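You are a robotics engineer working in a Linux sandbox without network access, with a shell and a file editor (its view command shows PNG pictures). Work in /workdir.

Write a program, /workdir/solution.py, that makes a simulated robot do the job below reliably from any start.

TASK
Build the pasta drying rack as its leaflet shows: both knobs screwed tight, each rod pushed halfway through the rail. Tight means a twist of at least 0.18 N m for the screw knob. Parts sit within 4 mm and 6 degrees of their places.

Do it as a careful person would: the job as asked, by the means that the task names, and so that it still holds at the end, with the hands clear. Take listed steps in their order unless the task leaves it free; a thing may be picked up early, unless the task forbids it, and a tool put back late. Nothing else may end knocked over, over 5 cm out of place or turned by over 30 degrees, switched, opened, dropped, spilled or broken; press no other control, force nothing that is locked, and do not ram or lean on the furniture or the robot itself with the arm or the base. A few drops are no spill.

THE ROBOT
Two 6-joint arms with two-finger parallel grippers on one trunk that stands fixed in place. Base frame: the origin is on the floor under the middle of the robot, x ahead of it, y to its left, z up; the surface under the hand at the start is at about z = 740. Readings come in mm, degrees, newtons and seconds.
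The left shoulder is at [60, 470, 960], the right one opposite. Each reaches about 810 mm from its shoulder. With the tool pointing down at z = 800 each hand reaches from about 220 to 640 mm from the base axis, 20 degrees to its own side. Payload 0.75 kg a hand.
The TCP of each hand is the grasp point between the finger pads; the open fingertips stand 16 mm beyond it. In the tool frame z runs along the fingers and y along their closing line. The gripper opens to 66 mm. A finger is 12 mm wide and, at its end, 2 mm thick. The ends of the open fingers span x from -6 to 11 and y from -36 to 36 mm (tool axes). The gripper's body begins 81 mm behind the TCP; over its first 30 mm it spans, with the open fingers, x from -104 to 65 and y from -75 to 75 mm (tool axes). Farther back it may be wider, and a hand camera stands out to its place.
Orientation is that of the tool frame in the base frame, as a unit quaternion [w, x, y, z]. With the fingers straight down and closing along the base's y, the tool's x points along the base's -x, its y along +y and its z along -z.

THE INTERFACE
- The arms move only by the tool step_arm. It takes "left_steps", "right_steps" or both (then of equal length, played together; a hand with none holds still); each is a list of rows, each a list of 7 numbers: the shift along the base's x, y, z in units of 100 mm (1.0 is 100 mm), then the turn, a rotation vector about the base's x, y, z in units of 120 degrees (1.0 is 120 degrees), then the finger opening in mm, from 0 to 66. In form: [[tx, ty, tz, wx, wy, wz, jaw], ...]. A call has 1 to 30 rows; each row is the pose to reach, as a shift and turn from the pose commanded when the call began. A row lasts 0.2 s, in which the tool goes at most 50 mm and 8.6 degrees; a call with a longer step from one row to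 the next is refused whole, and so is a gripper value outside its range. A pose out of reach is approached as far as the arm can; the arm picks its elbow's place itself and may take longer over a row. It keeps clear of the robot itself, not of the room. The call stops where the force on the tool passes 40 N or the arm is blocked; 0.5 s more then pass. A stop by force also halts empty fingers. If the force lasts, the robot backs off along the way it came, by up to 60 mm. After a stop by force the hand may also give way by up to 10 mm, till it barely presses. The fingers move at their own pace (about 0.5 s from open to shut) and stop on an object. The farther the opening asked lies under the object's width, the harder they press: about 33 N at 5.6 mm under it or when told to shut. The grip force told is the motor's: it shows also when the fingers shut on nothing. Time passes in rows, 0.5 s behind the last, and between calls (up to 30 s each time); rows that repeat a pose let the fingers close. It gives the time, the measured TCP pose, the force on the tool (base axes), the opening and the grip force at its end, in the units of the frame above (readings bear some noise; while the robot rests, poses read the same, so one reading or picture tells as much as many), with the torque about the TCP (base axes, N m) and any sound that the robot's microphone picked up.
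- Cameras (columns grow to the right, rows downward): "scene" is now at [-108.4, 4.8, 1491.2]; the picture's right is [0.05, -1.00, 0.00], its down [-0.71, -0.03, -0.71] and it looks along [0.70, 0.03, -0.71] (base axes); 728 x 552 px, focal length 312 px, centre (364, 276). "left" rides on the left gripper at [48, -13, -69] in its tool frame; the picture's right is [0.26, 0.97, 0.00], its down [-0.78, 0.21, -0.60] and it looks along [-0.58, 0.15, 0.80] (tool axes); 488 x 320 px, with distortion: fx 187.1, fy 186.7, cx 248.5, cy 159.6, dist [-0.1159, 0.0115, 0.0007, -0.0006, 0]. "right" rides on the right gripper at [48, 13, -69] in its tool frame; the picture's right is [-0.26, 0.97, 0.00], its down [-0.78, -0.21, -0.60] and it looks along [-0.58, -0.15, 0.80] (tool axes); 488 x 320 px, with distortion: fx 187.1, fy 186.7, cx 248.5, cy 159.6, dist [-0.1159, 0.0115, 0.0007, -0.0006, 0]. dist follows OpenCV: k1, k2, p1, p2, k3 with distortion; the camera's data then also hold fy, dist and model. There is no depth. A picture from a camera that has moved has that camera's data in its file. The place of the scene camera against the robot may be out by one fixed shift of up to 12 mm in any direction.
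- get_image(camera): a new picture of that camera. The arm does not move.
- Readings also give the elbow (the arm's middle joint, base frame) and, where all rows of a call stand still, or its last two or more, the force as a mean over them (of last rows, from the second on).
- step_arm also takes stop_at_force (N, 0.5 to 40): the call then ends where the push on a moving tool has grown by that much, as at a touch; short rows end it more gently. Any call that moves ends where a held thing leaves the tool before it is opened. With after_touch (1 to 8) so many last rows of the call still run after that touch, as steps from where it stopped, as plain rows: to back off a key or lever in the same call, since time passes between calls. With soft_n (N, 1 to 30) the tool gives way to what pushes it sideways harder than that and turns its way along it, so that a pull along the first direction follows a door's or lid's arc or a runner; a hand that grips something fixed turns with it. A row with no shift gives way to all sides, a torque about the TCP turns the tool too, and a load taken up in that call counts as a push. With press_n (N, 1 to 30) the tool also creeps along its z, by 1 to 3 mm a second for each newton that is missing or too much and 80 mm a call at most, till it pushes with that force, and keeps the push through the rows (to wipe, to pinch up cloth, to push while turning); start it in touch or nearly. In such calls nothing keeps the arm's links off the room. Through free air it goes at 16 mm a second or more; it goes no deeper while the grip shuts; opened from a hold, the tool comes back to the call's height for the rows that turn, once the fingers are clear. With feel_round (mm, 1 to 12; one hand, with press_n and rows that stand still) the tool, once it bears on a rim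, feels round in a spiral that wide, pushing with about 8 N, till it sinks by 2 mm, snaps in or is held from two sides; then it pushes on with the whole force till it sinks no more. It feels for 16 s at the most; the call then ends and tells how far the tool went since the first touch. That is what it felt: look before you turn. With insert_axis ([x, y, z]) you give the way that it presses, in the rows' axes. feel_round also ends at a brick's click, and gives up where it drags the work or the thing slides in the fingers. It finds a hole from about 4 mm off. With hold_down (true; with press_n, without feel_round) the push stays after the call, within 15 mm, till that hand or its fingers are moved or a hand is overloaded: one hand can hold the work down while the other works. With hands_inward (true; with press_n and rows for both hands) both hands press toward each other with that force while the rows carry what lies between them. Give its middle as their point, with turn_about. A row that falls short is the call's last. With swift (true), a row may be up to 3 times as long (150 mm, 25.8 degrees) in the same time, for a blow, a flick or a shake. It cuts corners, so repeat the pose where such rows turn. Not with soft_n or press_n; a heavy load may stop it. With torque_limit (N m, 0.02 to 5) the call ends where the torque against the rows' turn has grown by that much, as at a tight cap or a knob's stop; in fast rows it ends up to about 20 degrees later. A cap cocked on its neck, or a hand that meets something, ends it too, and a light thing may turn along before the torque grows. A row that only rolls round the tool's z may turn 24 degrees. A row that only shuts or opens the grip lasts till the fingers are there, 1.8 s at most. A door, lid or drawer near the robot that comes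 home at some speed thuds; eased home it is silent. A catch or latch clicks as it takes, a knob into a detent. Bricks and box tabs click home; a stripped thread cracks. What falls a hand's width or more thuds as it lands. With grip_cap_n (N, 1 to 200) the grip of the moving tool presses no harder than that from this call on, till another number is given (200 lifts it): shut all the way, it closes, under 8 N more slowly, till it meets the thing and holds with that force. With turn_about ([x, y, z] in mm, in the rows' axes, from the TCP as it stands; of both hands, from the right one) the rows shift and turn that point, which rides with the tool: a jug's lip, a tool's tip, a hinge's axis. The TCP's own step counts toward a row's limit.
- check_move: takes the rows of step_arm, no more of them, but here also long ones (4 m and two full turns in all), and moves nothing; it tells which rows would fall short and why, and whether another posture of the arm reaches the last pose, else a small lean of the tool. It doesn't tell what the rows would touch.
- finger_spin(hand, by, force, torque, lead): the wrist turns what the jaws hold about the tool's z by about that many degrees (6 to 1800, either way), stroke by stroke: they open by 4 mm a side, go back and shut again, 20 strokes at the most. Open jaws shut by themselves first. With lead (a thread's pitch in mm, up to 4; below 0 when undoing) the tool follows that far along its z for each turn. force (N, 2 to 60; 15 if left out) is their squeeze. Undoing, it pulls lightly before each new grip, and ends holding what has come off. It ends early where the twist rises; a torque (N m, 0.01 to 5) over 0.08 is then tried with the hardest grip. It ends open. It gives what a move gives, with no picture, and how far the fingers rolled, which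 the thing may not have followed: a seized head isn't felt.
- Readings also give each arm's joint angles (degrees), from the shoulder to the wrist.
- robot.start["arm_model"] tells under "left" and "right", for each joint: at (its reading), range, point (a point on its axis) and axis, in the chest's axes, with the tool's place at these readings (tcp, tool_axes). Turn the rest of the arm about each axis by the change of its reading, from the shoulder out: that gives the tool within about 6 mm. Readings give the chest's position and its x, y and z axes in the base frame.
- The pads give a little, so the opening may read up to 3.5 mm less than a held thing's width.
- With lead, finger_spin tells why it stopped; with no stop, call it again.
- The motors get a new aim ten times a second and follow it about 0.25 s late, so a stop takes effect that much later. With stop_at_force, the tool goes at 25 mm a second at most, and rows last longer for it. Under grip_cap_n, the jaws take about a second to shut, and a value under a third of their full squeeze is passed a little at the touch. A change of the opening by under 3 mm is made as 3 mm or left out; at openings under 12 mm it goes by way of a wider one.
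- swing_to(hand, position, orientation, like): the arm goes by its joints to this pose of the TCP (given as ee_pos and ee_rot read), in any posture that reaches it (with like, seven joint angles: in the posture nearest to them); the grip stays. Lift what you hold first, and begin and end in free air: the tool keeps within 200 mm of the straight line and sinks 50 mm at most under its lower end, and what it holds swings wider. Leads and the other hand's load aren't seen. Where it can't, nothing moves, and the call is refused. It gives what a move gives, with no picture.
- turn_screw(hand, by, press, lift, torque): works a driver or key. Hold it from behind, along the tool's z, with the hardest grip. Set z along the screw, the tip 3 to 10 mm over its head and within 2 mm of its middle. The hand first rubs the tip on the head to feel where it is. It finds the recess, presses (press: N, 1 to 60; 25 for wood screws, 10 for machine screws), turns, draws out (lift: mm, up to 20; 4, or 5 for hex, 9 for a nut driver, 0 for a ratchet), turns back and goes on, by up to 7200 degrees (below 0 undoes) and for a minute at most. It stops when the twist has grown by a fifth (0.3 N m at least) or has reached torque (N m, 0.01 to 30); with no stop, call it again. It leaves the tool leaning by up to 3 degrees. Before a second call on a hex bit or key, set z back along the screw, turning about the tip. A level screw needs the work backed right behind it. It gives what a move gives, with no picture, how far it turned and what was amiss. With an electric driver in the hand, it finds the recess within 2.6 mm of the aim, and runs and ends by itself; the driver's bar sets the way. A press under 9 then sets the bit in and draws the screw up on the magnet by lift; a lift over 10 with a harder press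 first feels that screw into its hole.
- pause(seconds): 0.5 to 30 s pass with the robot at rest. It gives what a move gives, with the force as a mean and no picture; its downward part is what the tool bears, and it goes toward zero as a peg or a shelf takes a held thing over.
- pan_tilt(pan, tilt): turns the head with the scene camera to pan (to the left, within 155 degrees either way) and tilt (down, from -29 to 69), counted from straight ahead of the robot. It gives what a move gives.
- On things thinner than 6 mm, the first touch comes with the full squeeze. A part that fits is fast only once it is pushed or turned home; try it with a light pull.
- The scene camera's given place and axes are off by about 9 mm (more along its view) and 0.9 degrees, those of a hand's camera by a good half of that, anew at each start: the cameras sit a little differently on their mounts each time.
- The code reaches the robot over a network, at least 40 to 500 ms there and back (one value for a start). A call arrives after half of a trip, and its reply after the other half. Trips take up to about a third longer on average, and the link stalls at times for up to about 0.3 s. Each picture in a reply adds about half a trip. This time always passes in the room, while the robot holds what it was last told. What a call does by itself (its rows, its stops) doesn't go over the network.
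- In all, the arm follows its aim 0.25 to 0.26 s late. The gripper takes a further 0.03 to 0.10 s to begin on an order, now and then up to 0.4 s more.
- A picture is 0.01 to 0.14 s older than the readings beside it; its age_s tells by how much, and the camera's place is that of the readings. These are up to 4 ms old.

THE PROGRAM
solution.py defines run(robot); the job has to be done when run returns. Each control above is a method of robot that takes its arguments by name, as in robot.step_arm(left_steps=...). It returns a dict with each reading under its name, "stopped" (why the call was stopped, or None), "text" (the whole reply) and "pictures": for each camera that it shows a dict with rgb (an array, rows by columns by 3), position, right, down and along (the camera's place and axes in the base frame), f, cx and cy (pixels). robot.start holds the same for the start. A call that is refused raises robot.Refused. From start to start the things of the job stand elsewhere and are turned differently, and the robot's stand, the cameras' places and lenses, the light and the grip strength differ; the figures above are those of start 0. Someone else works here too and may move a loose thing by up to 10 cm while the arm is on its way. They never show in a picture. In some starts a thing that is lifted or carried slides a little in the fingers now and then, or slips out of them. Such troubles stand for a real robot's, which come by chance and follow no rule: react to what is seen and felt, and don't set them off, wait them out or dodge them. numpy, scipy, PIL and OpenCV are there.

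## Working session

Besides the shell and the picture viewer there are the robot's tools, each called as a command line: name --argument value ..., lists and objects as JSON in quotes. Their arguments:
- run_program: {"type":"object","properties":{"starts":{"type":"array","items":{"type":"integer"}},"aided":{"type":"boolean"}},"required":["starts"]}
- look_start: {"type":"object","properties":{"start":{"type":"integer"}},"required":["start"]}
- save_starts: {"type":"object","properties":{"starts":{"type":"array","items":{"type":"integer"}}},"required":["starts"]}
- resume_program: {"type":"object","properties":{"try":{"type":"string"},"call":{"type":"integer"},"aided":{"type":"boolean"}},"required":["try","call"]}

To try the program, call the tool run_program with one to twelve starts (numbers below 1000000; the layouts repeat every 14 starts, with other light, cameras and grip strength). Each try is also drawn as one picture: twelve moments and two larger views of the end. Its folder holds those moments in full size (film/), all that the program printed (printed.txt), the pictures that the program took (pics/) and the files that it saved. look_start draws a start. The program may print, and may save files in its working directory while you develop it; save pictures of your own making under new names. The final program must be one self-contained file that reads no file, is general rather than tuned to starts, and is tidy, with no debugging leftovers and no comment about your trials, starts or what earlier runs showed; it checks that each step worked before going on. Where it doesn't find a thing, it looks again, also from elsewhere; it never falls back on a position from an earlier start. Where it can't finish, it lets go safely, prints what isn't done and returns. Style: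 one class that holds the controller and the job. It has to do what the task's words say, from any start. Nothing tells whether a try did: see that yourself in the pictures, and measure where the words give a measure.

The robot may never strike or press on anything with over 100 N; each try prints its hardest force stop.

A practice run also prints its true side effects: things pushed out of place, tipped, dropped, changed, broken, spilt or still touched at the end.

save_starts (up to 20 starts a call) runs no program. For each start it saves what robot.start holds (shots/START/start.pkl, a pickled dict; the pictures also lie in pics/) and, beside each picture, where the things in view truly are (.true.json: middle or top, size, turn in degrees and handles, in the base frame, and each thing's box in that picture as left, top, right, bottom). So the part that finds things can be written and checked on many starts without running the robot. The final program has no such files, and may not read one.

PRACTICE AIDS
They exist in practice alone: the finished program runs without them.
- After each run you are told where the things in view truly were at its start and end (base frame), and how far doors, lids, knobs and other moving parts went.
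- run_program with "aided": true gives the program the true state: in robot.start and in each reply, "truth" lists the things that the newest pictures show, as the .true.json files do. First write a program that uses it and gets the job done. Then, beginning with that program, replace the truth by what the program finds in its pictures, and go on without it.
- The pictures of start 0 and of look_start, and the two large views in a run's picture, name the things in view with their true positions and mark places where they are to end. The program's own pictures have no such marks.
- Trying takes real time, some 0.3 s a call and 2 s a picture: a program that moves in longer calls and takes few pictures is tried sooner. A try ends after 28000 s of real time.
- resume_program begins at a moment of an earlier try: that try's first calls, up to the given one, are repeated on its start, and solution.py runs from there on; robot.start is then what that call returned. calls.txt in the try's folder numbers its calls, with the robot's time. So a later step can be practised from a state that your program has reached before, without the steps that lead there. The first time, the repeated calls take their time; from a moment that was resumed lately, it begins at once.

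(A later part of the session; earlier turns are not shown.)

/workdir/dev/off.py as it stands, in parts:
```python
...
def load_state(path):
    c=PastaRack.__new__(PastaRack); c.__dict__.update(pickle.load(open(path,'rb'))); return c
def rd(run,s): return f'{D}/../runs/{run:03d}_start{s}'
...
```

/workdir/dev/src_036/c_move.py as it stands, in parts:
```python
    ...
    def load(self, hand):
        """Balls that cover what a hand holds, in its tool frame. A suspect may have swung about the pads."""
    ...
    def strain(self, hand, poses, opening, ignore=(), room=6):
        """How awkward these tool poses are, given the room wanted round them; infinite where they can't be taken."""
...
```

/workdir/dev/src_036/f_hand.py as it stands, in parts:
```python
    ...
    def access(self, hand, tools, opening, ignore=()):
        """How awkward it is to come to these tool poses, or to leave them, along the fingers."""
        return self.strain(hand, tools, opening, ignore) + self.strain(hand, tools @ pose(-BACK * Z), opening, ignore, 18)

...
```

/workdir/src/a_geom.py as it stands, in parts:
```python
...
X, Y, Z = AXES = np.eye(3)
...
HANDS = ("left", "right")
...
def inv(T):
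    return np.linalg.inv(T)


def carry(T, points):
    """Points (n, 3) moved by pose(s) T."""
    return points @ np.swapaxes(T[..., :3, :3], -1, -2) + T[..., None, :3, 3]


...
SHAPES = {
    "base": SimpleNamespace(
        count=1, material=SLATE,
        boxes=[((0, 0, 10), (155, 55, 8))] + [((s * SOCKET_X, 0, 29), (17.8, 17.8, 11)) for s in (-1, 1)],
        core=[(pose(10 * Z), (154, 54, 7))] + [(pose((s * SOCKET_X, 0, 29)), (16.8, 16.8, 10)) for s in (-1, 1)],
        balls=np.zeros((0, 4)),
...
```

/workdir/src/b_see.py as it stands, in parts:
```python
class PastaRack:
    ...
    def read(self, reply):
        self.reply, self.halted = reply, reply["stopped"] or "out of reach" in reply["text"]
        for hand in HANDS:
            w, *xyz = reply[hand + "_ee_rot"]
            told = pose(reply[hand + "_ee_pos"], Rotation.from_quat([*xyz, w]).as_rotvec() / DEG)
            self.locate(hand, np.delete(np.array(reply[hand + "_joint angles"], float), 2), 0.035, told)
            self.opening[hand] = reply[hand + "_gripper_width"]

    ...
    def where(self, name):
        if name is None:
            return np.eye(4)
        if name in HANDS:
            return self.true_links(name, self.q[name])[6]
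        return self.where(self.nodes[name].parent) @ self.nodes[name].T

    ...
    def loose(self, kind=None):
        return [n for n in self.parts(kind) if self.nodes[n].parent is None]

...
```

```bash
cd /workdir/dev; cat > q3.py <<'EOF'
from off import *
import re
for run in (25,28,30,38):
    for d in sorted(glob.glob(f'{D}/../runs/{run:03d}_start*')):
        M=pickle.load(open(d+'/moves.pkl','rb')); L=open(d+'/log.txt').read()
        j3=np.array([m[2][2] for m in M]); 
        print(d[-12:],'goals J3<30:',(j3<30).sum(),'/',len(j3),'stopped',L.count('STOPPED'),'reach-text',L.count('out of reach'),end=' | ')
    print()
for st,ck in ((174,423),(174,470),(176,527),(176,609),(176,670),(172,362),(172,409),(172,457),(179,372),(179,411),(179,456),(179,716),(179,862),(178,392),(177,434)):
    c=load_state(f'{rd(38,st)}/ck_{ck}.pkl')
    for n in c.loose('knob'):
        T=c.where(n); print(st,ck,T[:3,3],'axis',T[:3,2],'in base',carry(inv(c.where('base 1')),carry(T,14*Z[None]))[0].round(),[ [int(np.isfinite(c.strain(h,T@H.grips,H.opening)).sum()) for H in SHAPES['knob'].holds] for h in HANDS],[ [int(np.isfinite(c.access(h,T@H.grips,H.opening)).sum()) for H in SHAPES['knob'].holds] for h in HANDS])
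EOF
python3 q3.py
```

```text
025_start124 goals J3<30: 0 / 339 stopped 0 reach-text 0 | 025_start125 goals J3<30: 1 / 378 stopped 0 reach-text 0 | 025_start126 goals J3<30: 1 / 350 stopped 0 reach-text 0 | 025_start127 goals J3<30: 5 / 477 stopped 0 reach-text 0 | 025_start128 goals J3<30: 0 / 382 stopped 0 reach-text 0 | 025_start129 goals J3<30: 0 / 327 stopped 0 reach-text 0 | 025_start130 goals J3<30: 0 / 361 stopped 0 reach-text 0 | 025_start131 goals J3<30: 1 / 323 stopped 0 reach-text 0 | 025_start132 goals J3<30: 0 / 360 stopped 0 reach-text 1 | 025_start133 goals J3<30: 0 / 301 stopped 0 reach-text 1 | 025_start134 goals J3<30: 2 / 370 stopped 0 reach-text 0 | 025_start135 goals J3<30: 3 / 334 stopped 0 reach-text 0 | 
028_start136 goals J3<30: 3 / 417 stopped 2 reach-text 0 | 028_start137 goals J3<30: 2 / 304 stopped 0 reach-text 0 | 028_start138 goals J3<30: 0 / 305 stopped 0 reach-text 0 | 028_start139 goals J3<30: 0 / 329 stopped 0 reach-text 0 | 028_start140 goals J3<30: 0 / 306 stopped 0 reach-text 0 | 028_start141 goals J3<30: 0 / 351 stopped 0 reach-text 0 | 028_start142 goals J3<30: 0 / 333 stopped 0 reach-text 0 | 028_start143 goals J3<30: 3 / 351 stopped 1 reach-text 1 | 028_start144 goals J3<30: 3 / 335 stopped 1 reach-text 1 | 028_start145 goals J3<30: 1 / 397 stopped 0 reach-text 0 | 028_start146 goals J3<30: 1 / 339 stopped 0 reach-text 0 | 028_start147 goals J3<30: 1 / 384 stopped 0 reach-text 1 | 
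030_start148 goals J3<30: 0 / 385 stopped 0 reach-text 0 | 030_start149 goals J3<30: 0 / 323 stopped 0 reach-text 0 | 030_start150 goals J3<30: 0 / 326 stopped 0 reach-text 1 | 030_start151 goals J3<30: 0 / 303 stopped 0 reach-text 0 | 030_start152 goals J3<30: 3 / 313 stopped 0 reach-text 0 | 030_start153 goals J3<30: 1 / 327 stopped 0 reach-text 0 | 030_start154 goals J3<30: 5 / 677 stopped 1 reach-text 0 | 030_start155 goals J3<30: 1 / 326 stopped 0 reach-text 0 | 030_start156 goals J3<30: 0 / 319 stopped 0 reach-text 0 | 030_start157 goals J3<30: 1 / 326 stopped 0 reach-text 0 | 030_start158 goals J3<30: 3 / 338 stopped 0 reach-text 0 | 030_start159 goals J3<30: 0 / 331 stopped 0 reach-text 0 | 
038_start172 goals J3<30: 1 / 296 stopped 0 reach-text 0 | 038_start173 goals J3<30: 5 / 385 stopped 0 reach-text 0 | 038_start174 goals J3<30: 8 / 321 stopped 2 reach-text 0 | 038_start175 goals J3<30: 0 / 220 stopped 0 reach-text 1 | 038_start176 goals J3<30: 1 / 392 stopped 3 reach-text 0 | 038_start177 goals J3<30: 1 / 253 stopped 0 reach-text 0 | 038_start178 goals J3<30: 5 / 376 stopped 0 reach-text 1 | 038_start179 goals J3<30: 6 / 476 stopped 1 reach-text 1 | 
174 423 [643.95  74.62 768.02] axis [ 0. -0. -1.] in base [-72. 273.  14.] [[0, 0], [0, 0]] [[0, 0], [0, 0]]
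174 470 [641.72  74.26 768.03] axis [ 0. -0. -1.] in base [-72. 272.  14.] [[0, 0], [0, 0]] [[0, 0], [0, 0]]
176 527 [409.26 396.83 756.  ] axis [-1.    0.02 -0.  ] in base [-357.   16.   16.] [[0, 0], [0, 0]] [[0, 0], [0, 0]]
176 609 [429.02  74.71 768.02] axis [ 0. -0. -1.] in base [-38.  73.  14.] [[0, 0], [0, 0]] [[0, 0], [0, 0]]
176 670 [429.85  76.11 768.01] axis [ 0. -0. -1.] in base [-39.  73.  14.] [[0, 0], [0, 0]] [[0, 0], [0, 0]]
172 362 [ 225.58 -282.19  768.01] axis [ 0. -0. -1.] in base [-329.   78.   14.] [[0, 0], [0, 26]] [[0, 0], [0, 25]]
172 409 [458.65 -93.68 749.5 ] axis [-0.67  0.66  0.34] in base [ -93. -105.   15.] [[0, 0], [0, 8]] [[0, 0], [0, 7]]
172 457 [269.31 -53.97 749.5 ] axis [-0.8   0.5   0.34] in base [-92.  90.  14.] [[0, 2], [0, 4]] [[0, 1], [0, 3]]
179 372 [ 462.48 -197.64  768.01] axis [ 0. -0. -1.] in base [-207. -154.   14.] [[0, 0], [0, 53]] [[0, 0], [0, 45]]
179 411 [ 259.94 -197.1   749.5 ] axis [-0.49  0.8   0.34] in base [-237.   53.   15.] [[0, 0], [0, 11]] [[0, 0], [0, 9]]
179 456 [266.53  23.12 761.97] axis [-0.91  0.32 -0.26] in base [-27.  94.  19.] [[0, 5], [0, 4]] [[0, 3], [0, 2]]
179 716 [205.36 297.06 749.5 ] axis [-0.25 -0.91  0.34] in base [220. 190.  14.] [[0, 0], [0, 0]] [[0, 0], [0, 0]]
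179 862 [207.27 297.25 749.5 ] axis [-0.28 -0.9   0.34] in base [220. 190.  14.] [[0, 0], [0, 0]] [[0, 0], [0, 0]]
178 392 [408.66 159.35 740.  ] axis [0. 0. 1.] in base [-142.   36.   14.] [[0, 0], [0, 0]] [[0, 0], [0, 0]]
177 434 [359.43 289.29 768.01] axis [ 0.  0. -1.] in base [262.  38.  14.] [[0, 49], [0, 0]] [[0, 39], [0, 0]]
```

```bash
cd /workdir; sed -n '/FORCED DROP transit/,/CHECKPOINT tighten/p' runs/038_start176/log.txt | grep -v "drive left\|look scene" | cut -c1-190 | grep "knob\|STOP\|offset" | head -60
```

```text
FORCED DROP transit knob 1 [348.4 -87.3 971.4  -0.   -0.  147.3] T22 0.9999998992954401
SETBACK the knob 1 has slipped out 
 #283 look left dcam [ 0.7  0.2  0.1  0.1 -0.1 -0.1] base1:111/112 rod1:91/94 rod2:93/94 rod3:95/96 rod4:94/96 rod5:78/78 rod6:81/81 rod7:79/79 rail1:80/82 knob2:51/53
 #292 look right dcam [-0.5 -0.  -0.2 -0.1  0.   0.1] base1:157/162 rod3:43/47 rod5:50/53 rod7:12/12 rail1:61/84 post1:63/66 knob2:53/55
 #294 look right dcam [ 0.4 -0.   0.2 -0.1 -0.  -0.1] base1:95/96 rod1:35/35 rod2:16/17 rod3:42/42 rod4:27/27 rail1:12/15 post1:45/47 post2:34/38 knob2:50/50
 #296 look right dcam [-0.1  0.  -0.1  0.   0.1  0.1] base1:158/160 rod3:19/30 rail1:48/60 post1:64/64 knob2:48/50
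 search knob 0/1 in 3.4s
 search knob 0/1 in 4.0s
 search knob 0/1 in 3.6s
   lie knob [ 275. -180.] ['1.0:248,0.91,0.00', '1.0:250,0.91,0.00', '0.3:187,0.79,0.03', '-1.0:176,0.90,0.00', '0.0:160,0.81,0.00']
 #302 look left dcam [-0.6  0.2  0.5  0.   0.   0. ] base1:132/139 rod1:39/54 rod2:92/96 rod3:31/41 rod4:68/95 rod5:90/95 rod6:86/96 rod7:84/95 rail1:79/79 post2:59/62 knob2:55/55
 #304 look left dcam [ 0.2 -0.3  0.1  0.  -0.   0. ] base1:164/170 rod1:96/96 rod2:96/96 rod3:95/95 rod4:95/96 rod5:95/95 rod6:96/96 rod7:95/95 rail1:41/41 post1:15/15 post2:66/66 knob2:50/5
 #310 look right dcam [-0.4 -0.1 -0.1 -0.   0.  -0. ] base1:118/119 rod3:18/29 rail1:36/39 post1:64/65 post2:18/18 knob2:32/32
 #312 look right dcam [ 0.   0.2  0.  -0.1  0.1  0.1] base1:141/145 rod3:27/27 rail1:13/13 post1:31/32 knob2:51/53
 #314 look right dcam [-0.4 -0.3 -0.4  0.   0.  -0.1] base1:116/133 rod3:21/26 rail1:63/66 knob2:44/44
 search knob 0/1 in 3.3s
   lie knob [408. 401.] ['-0.0:50,0.72,0.04', '-0.0:60,0.75,0.02', '0.3:54,0.78,0.02', '0.3:40,0.71,0.05', '1.0:38,0.55,0.02']
 search knob 1/1 in 5.1s [ 406.4  399.4  756.  -124.3]
 #318 look left dcam [ 0.3 -0.1 -0.2 -0.1 -0.  -0.1] base1:101/116 rod1:86/99 rod2:72/75 rod3:98/99 rod4:88/90 rod5:19/21 rod6:58/60 rod7:41/42 post1:59/66 post2:34/34 knob1:7/36w5! knob2:46
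 #321 look left dcam [ 0.2  0.3 -0.3  0.  -0.   0. ] base1:108/109 rod1:56/60 rod2:42/45 rod3:58/60 rod4:45/53 rod5:35/38 rod6:48/49 rod7:34/44 rail1:28/28 post1:36/37 post2:59/60 knob1:8/20
   lie knob [406. 399.] ['-0.0:36,0.75,0.13', '0.3:64,0.69,0.08', '-0.0:52,0.77,0.11', '-0.0:42,0.62,0.04', '0.3:38,0.62,0.07']
   lie knob [ 275. -180.] ['1.0:344,0.91,0.00', '1.0:340,0.91,0.00', '-1.0:217,0.90,0.04', '-0.0:194,0.64,0.03', '-0.0:183,0.77,0.00']
== CHECKPOINT set_knob  call 323 t=613.0
INSERT knob 2 T22 1.0 tilt 0.0
 #325 look right dcam [-0.1  0.2  0.2  0.1 -0.   0. ] base1:54/54 post1:19/23 knob2:44/47
 #327 look right dcam [ 0.1  0.4  0.2 -0.   0.   0. ] base1:22/22 knob2:49/51
 #334 look right dcam [-0.  -0.  -0.1 -0.  -0.   0. ] base1:13/13 knob2:24/35(1.0mm,0.3d)
 #336 look right dcam [ 0.3  0.1 -0.1  0.1 -0.   0. ] base1:52/52 rail1:65/66 post1:55/60 post2:25/26 knob2:13/34
 #340 look right dcam [-0.2 -0.   0.   0.  -0.  -0. ] base1:53/54 rail1:69/70 post1:58/62 post2:27/28 knob2:13/36!
 #340 look right dcam [-0. -0.  0.  0. -0.  0.] knob2:14/38!
 #341 look left dcam [-0.1  0.   0.4  0.   0.  -0. ] base1:79/90 rail1:132/135 post1:57/61 post2:20/22 knob2:20/37(1.7mm,0.5d)
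   offset [ 0.2 -0.8 27.5 -0.4 -0.7 -0.1] sd [0.49, 0.32]
 #343 look right dcam [ 0.4  0.2 -0.   0.  -0.   0. ] base1:93/94 rail1:63/64 post1:61/63 post2:29/29 knob2:10/36!
 #343 look right dcam [ 0. -0.  0. -0. -0.  0.] knob2:16/41!
 #344 look left dcam [ 0.5 -0.3  0.   0.   0.   0.1] base1:73/84 rail1:135/138 post1:52/59 post2:20/20 knob2:18/37M(2.6mm,1.9d)
   offset [ 1.7 -0.  27.4  0.2 -0.9 -0.1] sd [0.92, 0.43]
 #347 drive right t=660.1 (6.4) at [349.7 -80.9 988.6] err [ 3.1  5.9 28.8] dq [ 0.1 -2.5 -1.5  0.  -0.2  0.1] F [2.4, 3.6, 12.6] w 29.2 STOPPED
 #348 look right dcam [-0.1  0.1 -0.   0.  -0.  -0. ] base1:98/99 rail1:68/70 post1:53/62 post2:26/28 knob2:7/34!
 #348 look right dcam [-0.  0.  0. -0.  0.  0.] knob2:11/37!
 #349 look left dcam [ 0.2  0.1  0.  -0.  -0.  -0. ] base1:78/89 rail1:132/134 post1:54/60 post2:19/20 knob2:17/35M(1.9mm,2.3d)
   offset [ 6.2 -2.2 28.2  0.  -3.1  0. ] sd [1.13, 0.46]
 #352 look right dcam [-0. -0. -0. -0.  0. -0.] base1:96/99(3.4mm,0.4d) rail1:61/62M(3.5mm,0.4d) post1:44/62(3.8mm,0.4d) post2:25/26(3.2mm,0.4d) knob2:8/42!
 #352 look right dcam [ 0.  0.  0.  0.  0. -0.] knob2:13/44!
 #353 look left dcam [-0.   0.1  0.1 -0.   0.  -0. ] base1:78/89M(2.6mm,0.4d) rail1:131/135!(2.5mm,0.4d) post1:34/61(3.1mm,0.4d) post2:19/20(2.3mm,0.4d) knob2:16/35(0.9mm,0.8d)
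 #356 look left dcam [-0.2  0.1 -0.3 -0.  -0.  -0.1] rail1:53/59M(3.5mm,0.4d) post1:28/28(3.8mm,0.3d) knob2:21/34(2.2mm,1.2d)
 #359 look left dcam [ 0.   0.  -0.   0.1  0.2 -0.1] base1:89/90(1.2mm,0.1d) rail1:159/163(0.9mm,0.1d) post1:49/50(1.2mm,0.1d) post2:30/30(1.2mm,0.1d) knob2:26/46
   offset [ 1.9 -1.7 28.2 -1.1  2.3  0.1] sd [0.56, 0.28]
 #361 look right dcam [ 0.2 -0.3 -0.1 -0.2 -0.1  0. ] base1:96/97M(2.9mm,0.2d) rail1:58/70(3.1mm,0.2d) post1:44/61(2.9mm,0.2d) post2:20/25(2.9mm,0.2d) knob2:7/39!
 #361 look right dcam [ 0.  0.  0.  0. -0. -0.] knob2:13/45!
 #362 look left dcam [ 0.2  0.1 -0.  -0.   0.   0.1] base1:93/97(2.5mm,0.4d) rail1:157/161M(2.7mm,0.4d) post1:50/50(2.8mm,0.3d) post2:28/29(2.5mm,0.4d) knob2:25/43
   offset [ 0.5 -0.8 27.7 -1.  -1.6  0.4] sd [0.78, 0.32]
 #365 drive right t=694.7 (6.3) at [344.6 -86.9 984.7] err [ 4.3  4.  26.1] dq [-0.1 -2.5 -0.9 -0.1 -0.6 -0.4] F [1.2, 0.5, 11.9] w 27.5 STOPPED
 #366 look right dcam [-0.   0.1 -0.1 -0.   0.   0. ] base1:95/97M(2.4mm,0.6d) rail1:68/70(2.3mm,0.6d) post1:59/61(3.4mm,0.5d) post2:21/24(1.7mm,0.6d) knob2:10/36!
 #366 look right dcam [ 0. -0.  0. -0. -0. -0.] knob2:12/42!
 #367 look left dcam [-0.  -0.1  0.2 -0.  -0.   0. ] base1:95/95 rail1:156/160 post1:51/52 post2:27/28 knob2:25/41M(4.1mm,2.3d)
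   offset [ 1.5 -3.5 27.4 -2.3 -0.9 -0.1] sd [1.34, 0.5]
 #372 look right dcam [ 0.   0.   0.1 -0.   0.   0. ] base1:78/78(2.4mm,0.4d) rail1:54/58M(2.5mm,0.4d) post1:55/62(2.8mm,0.3d) knob2:13/43!
 #372 look right dcam [ 0. -0.  0.  0.  0.  0.] knob2:15/43!
 #373 look left dcam [-0.4 -0.5  0.1 -0.2  0.1 -0.1] base1:23/23 rail1:61/66 post1:59/59 knob2:25/35
   offset [ 0.9 -2.3 27.9 -1.9 -0.9  0.2] sd [0.62, 0.3]
```

```bash
cd /workdir; ls dev | head -100; wc -l src/* dev/src/* 2>/dev/null
```

```text
all0.png
all1.png
ba.py
build.py
cal.pkl
cal2.pkl
cand0.pkl
cand1.pkl
carve.pkl
crop.py
e1.py
e10.py
e11.py
e12.py
e13.py
e14.py
e15.py
e2.py
e3.py
e4.py
e5.py
e6.py
e7.py
e8.py
e9.py
ed.py
final_036.py
fingers.pkl
fr.py
fr2.py
g0.png
g11.png
g7.png
harness.py
ins.py
kin.py
kn.py
kn2.py
kn3.py
kn4.py
lg.sh
lib0.py
lib1.py
m.png
m2.png
m3.png
m33.png
m34.png
m35.png
m40.png
meas.pkl
mont.py
o1
o1.txt
o2
o2.txt
off.py
old
p.py
p1.py
p2.py
proto.py
q.py
q2.py
q3.py
rep.py
rep_11_8.pkl
rep_8_11.pkl
rep_8_7.pkl
rep_9_0.pkl
rep_9_13.pkl
rep_9_3.pkl
rep_9_5.pkl
resume.py
ro.py
rp.py
sf.py
sil.pkl
sm.sh
src_020
src_022
src_023
src_024
src_025
src_028
src_030
src_036
state0.pkl
state11.pkl
state7.pkl
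t1.py
t10.py
t11.py
t12.py
t13.py
t14.py
t15.py
t16.py
t17.py
t18.py
   410 src/a_geom.py
   414 src/b_see.py
   243 src/c_move.py
   235 src/d_job.py
    63 src/e_base.py
   239 src/f_hand.py
   265 src/g_build.py
    97 src/z_run.py
  1966 total
```

```bash
cd /workdir; cat src/c_move.py; grep -n "def viewpoints" -A45 src/*.py
```

```text
    # ------------------------------------------------------------ moving

    def reach(self, hand, T):
        """The readings at which the tool truly has the pose(s) T; NaN where it can't."""
        stand = self.nodes[hand + " stand"].T @ pose(-SHOULDER[hand])
        true = joint_angles(hand, inv(stand) @ T @ inv(self.nodes[hand].T))
        q = 2 * true - self.true_angles(hand, np.nan_to_num(true))
        within = ((q > JOINT_RANGE[:, 0]) & (q < JOINT_RANGE[:, 1])).all(-1, keepdims=True)
        return np.where(within, q, np.nan)

    def load(self, hand):
        """Balls that cover what a hand holds, in its tool frame. A suspect may have swung about the pads."""
        for name in self.parts():
            node = self.nodes[name]
            if node.parent == hand:
                balls, swings = SHAPES[node.kind].balls, range(-90, 91, 15) if name in self.suspects else [0]
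                return np.vstack([np.c_[carry(pose(PAD, swing * Y) @ pose(-PAD) @ node.T, balls[:, :3]), balls[:, 3]]
                                  for swing in swings])
        return None

    def arm(self, hand, q=None):
        return self.balls(hand, q, load=self.load(hand)).reshape(-1, 4)

    def obstacles(self, hand, ignore=()):
        names = [n for n in self.parts() if n not in ignore and not (hand and self.nodes[n].parent == hand)]
        return self.boxes(names) + [box for n, box in self.fixtures.items() if n not in ignore]

    def clearance(self, hand, q, boxes, other=None, opening=None, load=None):
        """The free space round an arm at joint angles q.

        The fingers alone may come down to the table, and the hand keeps off the arm's pedestal and the axis over it.
        """
        balls = self.balls(hand, q, opening, load)[..., 5:, :]
        centres, radii = balls[..., :3], balls[..., 3]
        free = centres[..., 2] - TABLE - np.where(radii >= 20, 14, -8)
        free[..., 8:] = np.minimum(free[..., 8:], np.linalg.norm(centres[..., 8:, :2] - SHOULDER[hand][:2], axis=-1) - PEDESTAL)
        for T, half in boxes:
            outside = np.abs((centres - T[:3, 3]) @ T[:3, :3]) - half
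            free = np.minimum(free, np.linalg.norm(np.maximum(outside, 0), axis=-1))
        if other is not None:
            squared = (centres**2).sum(-1)[..., None] - 2 * centres @ other[:, :3].T + (other[:, :3]**2).sum(-1)
            free = np.minimum(free, (np.sqrt(np.abs(squared)) - other[:, 3]).min(-1) - 12)
        return np.min([(free - radii).min(-1)] + [60 * self.effort(q - barred) - 15 for barred in self.barred[hand]], 0)

    def strain(self, hand, poses, opening, ignore=(), room=6):
        """How awkward these tool poses are, given the room wanted round them; infinite where they can't be taken."""
        q = self.reach(hand, poses)
        cost, ok = np.full(poses.shape[:-2], np.inf), ~np.isnan(q[..., 0])
        q = q[ok]
        if len(q):
            boxes = self.obstacles(hand, ignore)
            free = np.concatenate([self.clearance(hand, some, boxes, None, opening)
                                   for some in np.array_split(q, len(q) // 500 + 1)])
            limit = np.minimum(q - JOINT_RANGE[:, 0], JOINT_RANGE[:, 1] - q)
            cost[ok] = np.where(free < -1, np.inf, (np.maximum(1 - limit / [20, 10, 35, 20, 25, 20], 0)**2).sum(1) * 4
                                + (q[:, 3] / 90)**2 + np.maximum(room - free, 0) / 6)
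        return cost

    @staticmethod
    def effort(dq):
        """Roughly the seconds that a change of the joint angles takes."""
        return np.linalg.norm(dq * [1, 1, 0.8, 0.9, 0.9, 0.9], axis=-1) / 35

    def route(self, hand, goal, margin=21):
        """A path of joint angles to the goal that keeps clear of everything, or None."""
        ends = np.array([self.q[hand], goal])
        scene = (self.obstacles(hand), self.arm(OTHER[hand]), self.jaw[hand] or None, self.load(hand))
        at_ends = self.clearance(hand, ends, *scene) - 4

        def free(q):
            need = (at_ends + 25 * self.effort(q[:, None] - ends)).min(1)
            return self.clearance(hand, q, *scene) >= np.minimum(need, margin)

        def leg(a, b):
            return np.linspace(stops[a], stops[b], int(self.effort(stops[b] - stops[a]) / 0.07) + 2)[1:]

        size, lift = self.rng.uniform(0.25, 1.3, (250, 1))**2, self.rng.uniform(0, 1.3, (250, 6)) * [0, -35, -12, 0, 0, 0]
        stops = ends[0] + self.rng.uniform(-0.3, 1.3, (250, 1)).clip(0, 1) * (goal - ends[0])
        stops = np.clip(stops + size * (lift + self.rng.normal(size=(250, 6)) * [16, 10, 16, 14, 18, 25]), *JOINT_RANGE.T)
        stops = np.vstack([ends, stops[free(stops)]])
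        effort = self.effort(stops[:, None] - stops)
        cost, cleared = effort + 0.1, set()
        for _ in range(400):
            before, legs, b = dijkstra(cost, indices=0, return_predecessors=True)[1], [], 1
            while before[b] >= 0:
                legs, b = [(before[b], b)] + legs, before[b]
            for a, b in set(legs) - cleared:
                if free(leg(a, b)[::4]).all() and free(leg(a, b)).all():
                    cleared.add((a, b))
                else:
                    # Legs that are much like a blocked one are tried later.
                    cost += 0.4 * np.exp(-np.add.outer(effort[a], effort[b]))
                    cost[a, b] = np.inf
            if legs and cleared.issuperset(legs):
                return np.vstack([leg(a, b) for a, b in legs])
        return self.route(hand, goal, 8) if margin > 8 else None

    def lag(self, hand, q, heading):
        """How far the soft joints rest from their aim, having last moved in these directions."""
        load = loads(hand, q)
        return (SAG * load - (2 * heading - 1) * (FRICTION + LOAD_FRICTION * np.abs(load))
                + self.trim[hand][heading, np.arange(6)])

    def send(self, hand, poses, **options):
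        """Plays commanded poses as rows; tells whether they all ran."""
        while len(poses):
            start = self.aim[hand]
            turns = Rotation.from_matrix(poses[:30, :3, :3] @ start[:3, :3].T).as_rotvec() / DEG
            n = np.r_[np.linalg.norm(turns, axis=1) > 160, True].argmax()
            rows = np.c_[(poses[:n, :3, 3] - start[:3, 3]) / 100, turns[:n] / 120, np.full(n, self.jaw[hand])]
            self.read(self.robot.step_arm(**{hand + "_steps": rows.tolist()}, **options))
            self.aim[hand], poses = poses[n - 1], poses[n:]
            if self.halted:
                self.bumped = self.reply["stopped"]
                self.regain()
                return False
        return True

    def regain(self):
        """Makes the commanded poses known again; a stop of one arm resets those of both."""
        for hand in HANDS:
            try:
                self.swing(hand, self.q[hand] - self.lag(hand, self.q[hand], self.heading[hand]))
            except self.robot.Refused:
                self.aim[hand] = tool_pose(hand, self.q[hand])

    def drive(self, hand, path, pace=44.0, push=None):
        """Follows joint angles at a pace (mm a row), aiming ahead of the joints' friction.

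        A move in touch with something is given a push: the force that the tool is to exert.
        """
        heading, passed, aims = self.heading[hand], self.q[hand], []
        for q in path:
            turned = np.abs(q - passed) > [0.06, 0.12, 0.15, 0.2, 0.2, 0.2]
            heading, passed = np.where(turned, q > passed, heading), np.where(turned, q, passed)
            aims.append(q - self.lag(hand, q, heading))
            if push is not None:
                F = links(hand, q)
                torque = np.r_[push, DEG * np.cross(F[6, :3, 3], push)] @ joint_twists(hand, F)
                aims[-1] += torque / DEG / 1000 / STIFFNESS
        self.heading[hand] = heading
        aims, wanted = tool_pose(hand, np.array(aims)), tool_pose(hand, np.vstack([self.q[hand], path]))
        rows, last, mark = [], self.aim[hand], 0
        for k, aim in enumerate(aims):
            if k + 1 < len(aims):
                distance, angle = gap(last, aims[k + 1])
                if distance < 46 and angle < 8 and gap(wanted[mark], wanted[k + 2])[0] < pace:
                    continue
            d = twist(inv(last) @ aim)
            n = int(max(np.linalg.norm(d[:3]) / 46, np.linalg.norm(d[3:]) / 8)) + 1
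            rows += list(last @ nudge(np.outer(np.arange(1, n + 1) / n, d)))
            last, mark = aim, k + 1
        if not self.send(hand, np.array(rows + [last])):
            return False
        if push is None:
            self.trim[hand][heading, np.arange(6)] += 0.4 * np.clip(self.q[hand] - path[-1], -1, 1)
        return True

    def journey(self, hand, goal):
        """Goes to joint angles by a free path, if there is one. Postures that the arm can't pass are barred."""
        for _ in range(3):
            path = self.route(hand, goal)
            if path is None or self.drive(hand, path):
                return path is not None
            self.barred[hand].append(path[min(self.effort(path - self.q[hand]).argmin() + 4, len(path) - 1)])
            if self.bumped:
                raise Setback(f"the {hand} arm was stopped on its way")
        return False

    def travel(self, hand, goal):
        """Goes to joint angles by a free path, sending the other arm home if it is in the way."""
        if np.isnan(goal[0]):
            raise Setback(f"the {hand} arm does not reach")
        crowded = self.clearance(hand, goal, [], self.arm(OTHER[hand]) + [0, 0, 0, 50]) < self.clearance(hand, goal, []).clip(None, 0)
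        if crowded or not self.journey(hand, goal):
            self.go_home(OTHER[hand])
            if not self.journey(hand, goal):
                raise Setback(f"the {hand} arm found no free way")

    def go_home(self, hand):
        if np.abs(self.q[hand] - HOME).max() > 4 and not self.journey(hand, HOME):
            raise Setback(f"the {hand} arm found no free way home")

    def glide(self, hand, goal, pace=10.0, push=None):
        """Moves the tool in a straight line to a true pose."""
        start = self.where(hand)
        d = twist(inv(start) @ goal)
        n = int(max(np.linalg.norm(d[:3]) / min(pace, 10), np.linalg.norm(d[3:]) / 2)) + 1
        return self.follow(hand, start @ nudge(np.outer(np.arange(1, n + 1) / n, d)), pace, push)

    def follow(self, hand, poses, pace, push=None):
        """Moves the tool through those of these true poses that it can reach."""
        path = self.reach(hand, poses)
        path = path[~np.isnan(path[:, 0])]
        return len(path) > 0 and self.drive(hand, path, pace, push)

    def settle(self, hand, goal, within=(1.0, 1.0, 2.0), tries=4):
        """Corrects the tool's pose till it is so near the goal along the base's axes."""
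        for _ in range(tries):
            T = self.where(hand)
            if (np.abs(goal[:3, 3] - T[:3, 3]) < within).all() and gap(T, goal)[1] < 0.8:
                return
            self.glide(hand, goal)

    def set_jaw(self, hand, opening, force=200):
        self.jaw[hand] = opening
        self.send(hand, np.array([self.aim[hand]]), grip_cap_n=force)

    def roll(self, hand, angle, step=23.5, **options):
        """Rolls the tool about its z, by any angle; returns the twist that it then exerts, and why it stopped."""
        n, axis = int(np.ceil(abs(angle) / step)), self.aim[hand][:3, 2]
        rows = np.c_[np.zeros((n, 3)), np.outer(np.arange(1, n + 1) / n, angle * axis / 120), np.full(n, self.jaw[hand])]
        self.read(self.robot.step_arm(**{hand + "_steps": rows.tolist()}, **options))
        self.aim[hand] = self.aim[hand] @ about(Z, angle)
        self.heading[hand][5] = angle * joint_signs(hand)[5] > 0
        result = -axis @ self.reply[hand + "_wrist_torque"], self.reply["stopped"]
        if self.halted:
            self.regain()
        return result

    def viewpoints(self, hand, points, distance, elevation, margin, claimed=None):
        """Views of points from random free postures; each one tells which of the points it shows."""
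        n, mount = 8000, self.nodes[hand + " camera"].T
        centres = (self.rng.choice(points, n) + points.mean(0)) / 2
        R = (about(Z, self.rng.uniform(-180, 180, n)) @ about(Y, 90 + self.rng.uniform(*elevation, n))
             @ about(Z, self.rng.uniform(-180, 180, n)))
        sight = about(Y, -self.rng.uniform(8, 28, n))[:, :3, 2] * self.rng.uniform(*distance, (n, 1))
        q = self.reach(hand, pose(centres) @ R @ pose(-sight - mount[:3, 3]))
        q = q[~np.isnan(q[:, 0])][:1000]
        q = q[self.clearance(hand, q, self.obstacles(hand), self.arm(OTHER[hand], claimed), OPEN) > margin][:150]
        boxes, other = self.boxes(self.parts()), self.balls(OTHER[hand])
        views = [SimpleNamespace(q=angles, effort=self.effort(angles - self.q[hand]), lens=self.lens[hand], T=T,
                                 balls=np.vstack([balls, other]))
                 for angles, T, balls in zip(q, self.true_links(hand, q)[:, 6] @ mount, self.balls(hand, q, OPEN))]
        for view in views:
            view.shows = in_picture(view.lens, carry(inv(view.T), points), 20) & ~hidden(points, view.T[:3, 3], boxes, view.balls)
        return views

    def visit(self, hand, views, worth):
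        """Goes to the best of these views that there is a way to, and returns it."""
        self.jaw[hand] = OPEN
        return next((view for view in sorted(views, key=worth, reverse=True)[:3] if self.journey(hand, view.q)), None)
src/c_move.py:222:    def viewpoints(self, hand, points, distance, elevation, margin, claimed=None):
src/c_move.py-223-        """Views of points from random free postures; each one tells which of the points it shows."""
src/c_move.py-224-        n, mount = 8000, self.nodes[hand + " camera"].T
src/c_move.py-225-        centres = (self.rng.choice(points, n) + points.mean(0)) / 2
src/c_move.py-226-        R = (about(Z, self.rng.uniform(-180, 180, n)) @ about(Y, 90 + self.rng.uniform(*elevation, n))
src/c_move.py-227-             @ about(Z, self.rng.uniform(-180, 180, n)))
src/c_move.py-228-        sight = about(Y, -self.rng.uniform(8, 28, n))[:, :3, 2] * self.rng.uniform(*distance, (n, 1))
src/c_move.py-229-        q = self.reach(hand, pose(centres) @ R @ pose(-sight - mount[:3, 3]))
src/c_move.py-230-        q = q[~np.isnan(q[:, 0])][:1000]
src/c_move.py-231-        q = q[self.clearance(hand, q, self.obstacles(hand), self.arm(OTHER[hand], claimed), OPEN) > margin][:150]
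src/c_move.py-232-        boxes, other = self.boxes(self.parts()), self.balls(OTHER[hand])
src/c_move.py-233-        views = [SimpleNamespace(q=angles, effort=self.effort(angles - self.q[hand]), lens=self.lens[hand], T=T,
src/c_move.py-234-                                 balls=np.vstack([balls, other]))
src/c_move.py-235-                 for angles, T, balls in zip(q, self.true_links(hand, q)[:, 6] @ mount, self.balls(hand, q, OPEN))]
src/c_move.py-236-        for view in views:
src/c_move.py-237-            view.shows = in_picture(view.lens, carry(inv(view.T), points), 20) & ~hidden(points, view.T[:3, 3], boxes, view.balls)
src/c_move.py-238-        return views
src/c_move.py-239-
src/c_move.py-240-    def visit(self, hand, views, worth):
src/c_move.py-241-        """Goes to the best of these views that there is a way to, and returns it."""
src/c_move.py-242-        self.jaw[hand] = OPEN
src/c_move.py-243-        return next((view for view in sorted(views, key=worth, reverse=True)[:3] if self.journey(hand, view.q)), None)
```

```bash
cd /workdir; diff -r dev/src_036 src; cat dev/build.py
```

```text
diff -r dev/src_036/a_geom.py src/a_geom.py
95c95
< PEDESTAL = 75.0
---
> PEDESTAL, ARM_SPAN = 75.0, 790.0
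250,252c250,252
< # For each kind of part: how many there are, boxes that hold it, balls that cover it, points inside
< # it, the ways it can lie on the table (the first is the usual one), the ways it is put down, the
< # ways to hold it, and its outline.
---
> # For each kind of part: how many there are, boxes that hold it, boxes at its core, balls that cover
> # it, points inside it, the ways it can lie on the table (the first is the usual one), the ways it is
> # put down, the ways to hold it, and its outline.
255c255
<         count=1, material=SLATE, inset=1,
---
>         count=1, material=SLATE,
256a257
>         core=[(pose(10 * Z), (154, 54, 7))] + [(pose((s * SOCKET_X, 0, 29)), (16.8, 16.8, 10)) for s in (-1, 1)],
264c265
<         count=7, material=WOOD, inset=2.5,
---
>         count=7, material=WOOD,
265a267
>         core=[(pose(), (ROD_HALF - 2.5, 3.5, 3.5))],
276c278
<         count=1, material=WOOD, inset=1,
---
>         count=1, material=WOOD,
277a280
>         core=[(pose(), (147, 12, 11))],
287c290
<         count=2, material=WOOD, inset=1,
---
>         count=2, material=WOOD,
288a292
>         core=[(pose(75 * Z), (12, 12, 74)), (pose(167.5 * Z), (2, 2, 16.5))],
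298c302
<         count=2, material=BROWN, inset=4.5,
---
>         count=2, material=BROWN,
299a304
>         core=[(pose(z * Z, turn * Z), half) for z, half in ((22, (13.2, 5.4, 5)), (9, (8.6, 3.5, 8.2))) for turn in (0, 45, 90, 135)],
302,304c307,310
<         lies=[pose(), pose((-15, 0, 9.5), 70 * Y), pose(28 * Z, 180 * X)],
<         stands=[pose(), pose((-15, 0, 9.5), 70 * Y)], axis=Z,
<         holds=[hold(32, 52, turns(Z, 24), 22 * Z, tilts, 4 * Z) for tilts in ((0, 15, 30, 45, 53, 60), range(75, 151, 15))],
---
>         lies=[pose(), pose((-15, 0, 16), 90 * Y), pose((-15, 0, 9.5), 70 * Y), pose(28 * Z, 180 * X)],
>         stands=[pose(), pose((-15, 0, 22), 105 * Y)], axis=Z,
>         holds=[hold(32, 52, turns(Z, 24), 22 * Z, (0, 15, 30, 45, 53, 60), 4 * Z),
>                hold(32, 52, turns(Z, 24), 21 * Z, (75, 90, 105, 120, 143, 150, 157), 11 * Z)],
diff -r dev/src_036/b_see.py src/b_see.py
203c203
<         own = [(T @ pose(c), np.subtract(half, shape.inset)) for c, half in shape.boxes]
---
>         own = [(T @ box, half) for box, half in shape.core]
205c205
<         backed = hidden(spots, 11 * spots - 10 * eye, wooden, view.balls[:0]) & (rows[keep, 13] <= SLATE)
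---
>         backed = hidden(spots, 11 * spots - 10 * eye, own if kind == "knob" else wooden, view.balls[:0]) & (rows[keep, 13] <= BROWN)
341a342,343
>         if kind == "knob":
>             spots = spots[np.min([np.linalg.norm(spots - SHOULDER[hand], axis=1) for hand in HANDS], 0) < ARM_SPAN]
364,371c366,371
<             for view in views + views:
<                 fit = self.fit(view, kind, T, self.resting(T, 2.5), around)
<                 T = fit.T if fit.share > 0.45 else T
<             fits = [self.fit(view, kind, T, self.resting(T, 2.5) + self.leeway(view, T), around) for view in views]
<             share, wrong = self.tally(fits)
<             if share > 0.7 and wrong < (0.12 if kind == "base" else 0.06):
<                 fitted.append((sum(1.5 * f.matched - 0.5 * f.shown for f in fits), T))
<                 sure += [T] * int(share > 0.8 and wrong < 0.02)
---
>             option = self.polish(kind, T, views, around)
>             if kind == "knob" and option.share > 0.6:
>                 option = self.best_lie(kind, T, views, around)
>             if option.share > 0.7 and option.wrong < (0.12 if kind == "base" else 0.06):
>                 fitted.append(option)
>                 sure += [option.T] * int(option.share > 0.8 and option.wrong < 0.02)
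373,375c373,375
<         for _, T in sorted(fitted, key=lambda g: -g[0]):
<             if len(found) < count and not any(overlap(T, other, 12) for other in found):
<                 found.append(T)
---
>         for option in sorted(fitted, key=lambda option: -option.worth):
>             if len(found) < count and not any(overlap(option.T, other, 12) for other in found):
>                 found.append(option.T)
376a377,395
> 
>     def polish(self, kind, T, views, surroundings):
>         """Improves a guess at the pose of a part on the table with these pictures, and rates it."""
>         for view in views + views:
>             fit = self.fit(view, kind, T, self.resting(T, 2.5), surroundings)
>             T = fit.T if fit.share > 0.45 else T
>         fits = [self.fit(view, kind, T, self.resting(T, 2.5) + self.leeway(view, T), surroundings) for view in views]
>         share, wrong = self.tally(fits)
>         return SimpleNamespace(T=T, share=share, wrong=wrong, worth=sum(1.5 * f.matched - 0.5 * f.shown for f in fits))
> 
>     def best_lie(self, kind, T, views, surroundings):
>         """Tries a rail or knob at about the pose T in all the ways that it may lie, which look alike from afar."""
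>         middle = SHAPES[kind].inside.mean(0, keepdims=True)
>         headings = turns(Z, 8) if kind == "knob" else about(Z, [np.arctan2(T[1, 0], T[0, 0]) / DEG])
>         others = [pose((carry(T, middle) - carry(other, middle))[0] * [1, 1, 0] + TABLE * Z) @ other
>                   for lie in SHAPES[kind].lies for other in headings[:1 if abs(lie[2, 2]) == 1 else None] @ lie]
>         rated = [self.polish(kind, other, views, surroundings) for other in [T] + others]
>         log("   lie", kind, T[:2, 3].round(), [f"{r.T[2, 2]:.1f}:{r.worth:.0f},{r.share:.2f},{r.wrong:.2f}" for r in [rated[0]] + sorted(rated[1:], key=lambda r: -r.worth)[:4]])
>         return max(rated, key=lambda option: option.worth + 10 * (option is rated[0]))
diff -r dev/src_036/d_job.py src/d_job.py
81,90c81,86
<     def roll_over(self, name, views):
<         """Takes a rail to lie on its next side if the holes in these pictures say so."""
<         T, around = self.where(name), self.surroundings(name)
<         rolled = T @ about(X, 90)
<         rolled[2, 3] = TABLE + np.abs(rolled[2, 1:3]) @ [13, 12]
<         before, after = (sum(self.fit(view, "rail", option, self.resting(option, 2.5), around).score for view in views)
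<                          for option in (T, rolled))
<         log("   roll", before, after)
<         if after > before + 20:
<             self.add(name, None, rolled, self.resting(rolled, 2), "rail")
---
>     def check_lie(self, name, views):
>         """Takes a rail or knob to lie in whichever way these pictures bear out best."""
>         kind, now = self.nodes[name].kind, self.where(name)
>         T = self.best_lie(kind, now, views, self.surroundings(name)).T
>         if T[:3, 2] @ now[:3, 2] < 0.99:
>             self.add(name, None, T, self.resting(T, 2), kind)
236,237c232,233
<             for name in self.loose("rail"):
<                 self.roll_over(name, views)
---
>             for name in self.loose("rail") + self.loose("knob"):
>                 self.check_lie(name, views)
diff -r dev/src_036/g_build.py src/g_build.py
200c200,201
<             return self.bring_near("knob", HANDS)
---
>             self.bring_near("knob", HANDS)
>             return self.scan()
# build.py [exp.py] [checkpoint.pkl]  -> solution.py with dev harness;  build.py final -> clean
import sys,glob,base64,os,re
R=os.path.dirname(os.path.abspath(__file__))+'/..'
src=''.join(open(f).read() for f in sorted(glob.glob(R+'/src/[a-z]_*.py')))
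if sys.argv[1:]!=['final']:
    exp=[a for a in sys.argv[1:] if a.endswith('.py')]; ck=[a for a in sys.argv[1:] if a.endswith('.pkl')]
    src+=f"\n_STATE={base64.b64encode(open(ck[0],'rb').read()) if ck else None!r}\n_CALL0={int(re.findall(r'ck_(\d+)',ck[0])[0]) if ck else 0}\n_MARKS='scan move_base set_post set_rail set_knob set_rod tighten reseat relocate recover verify'.split()\n"
    src+=open(R+'/dev/harness.py').read()+(open(exp[0]).read() if exp else '\ndef _main(d): d.run()\n')
else: src=''.join(l for l in src.splitlines(True) if not l.strip().startswith('log(') and not l.rstrip().endswith('# dev'))
open(R+'/solution.py','w').write(src); compile(src,'s','exec')
```

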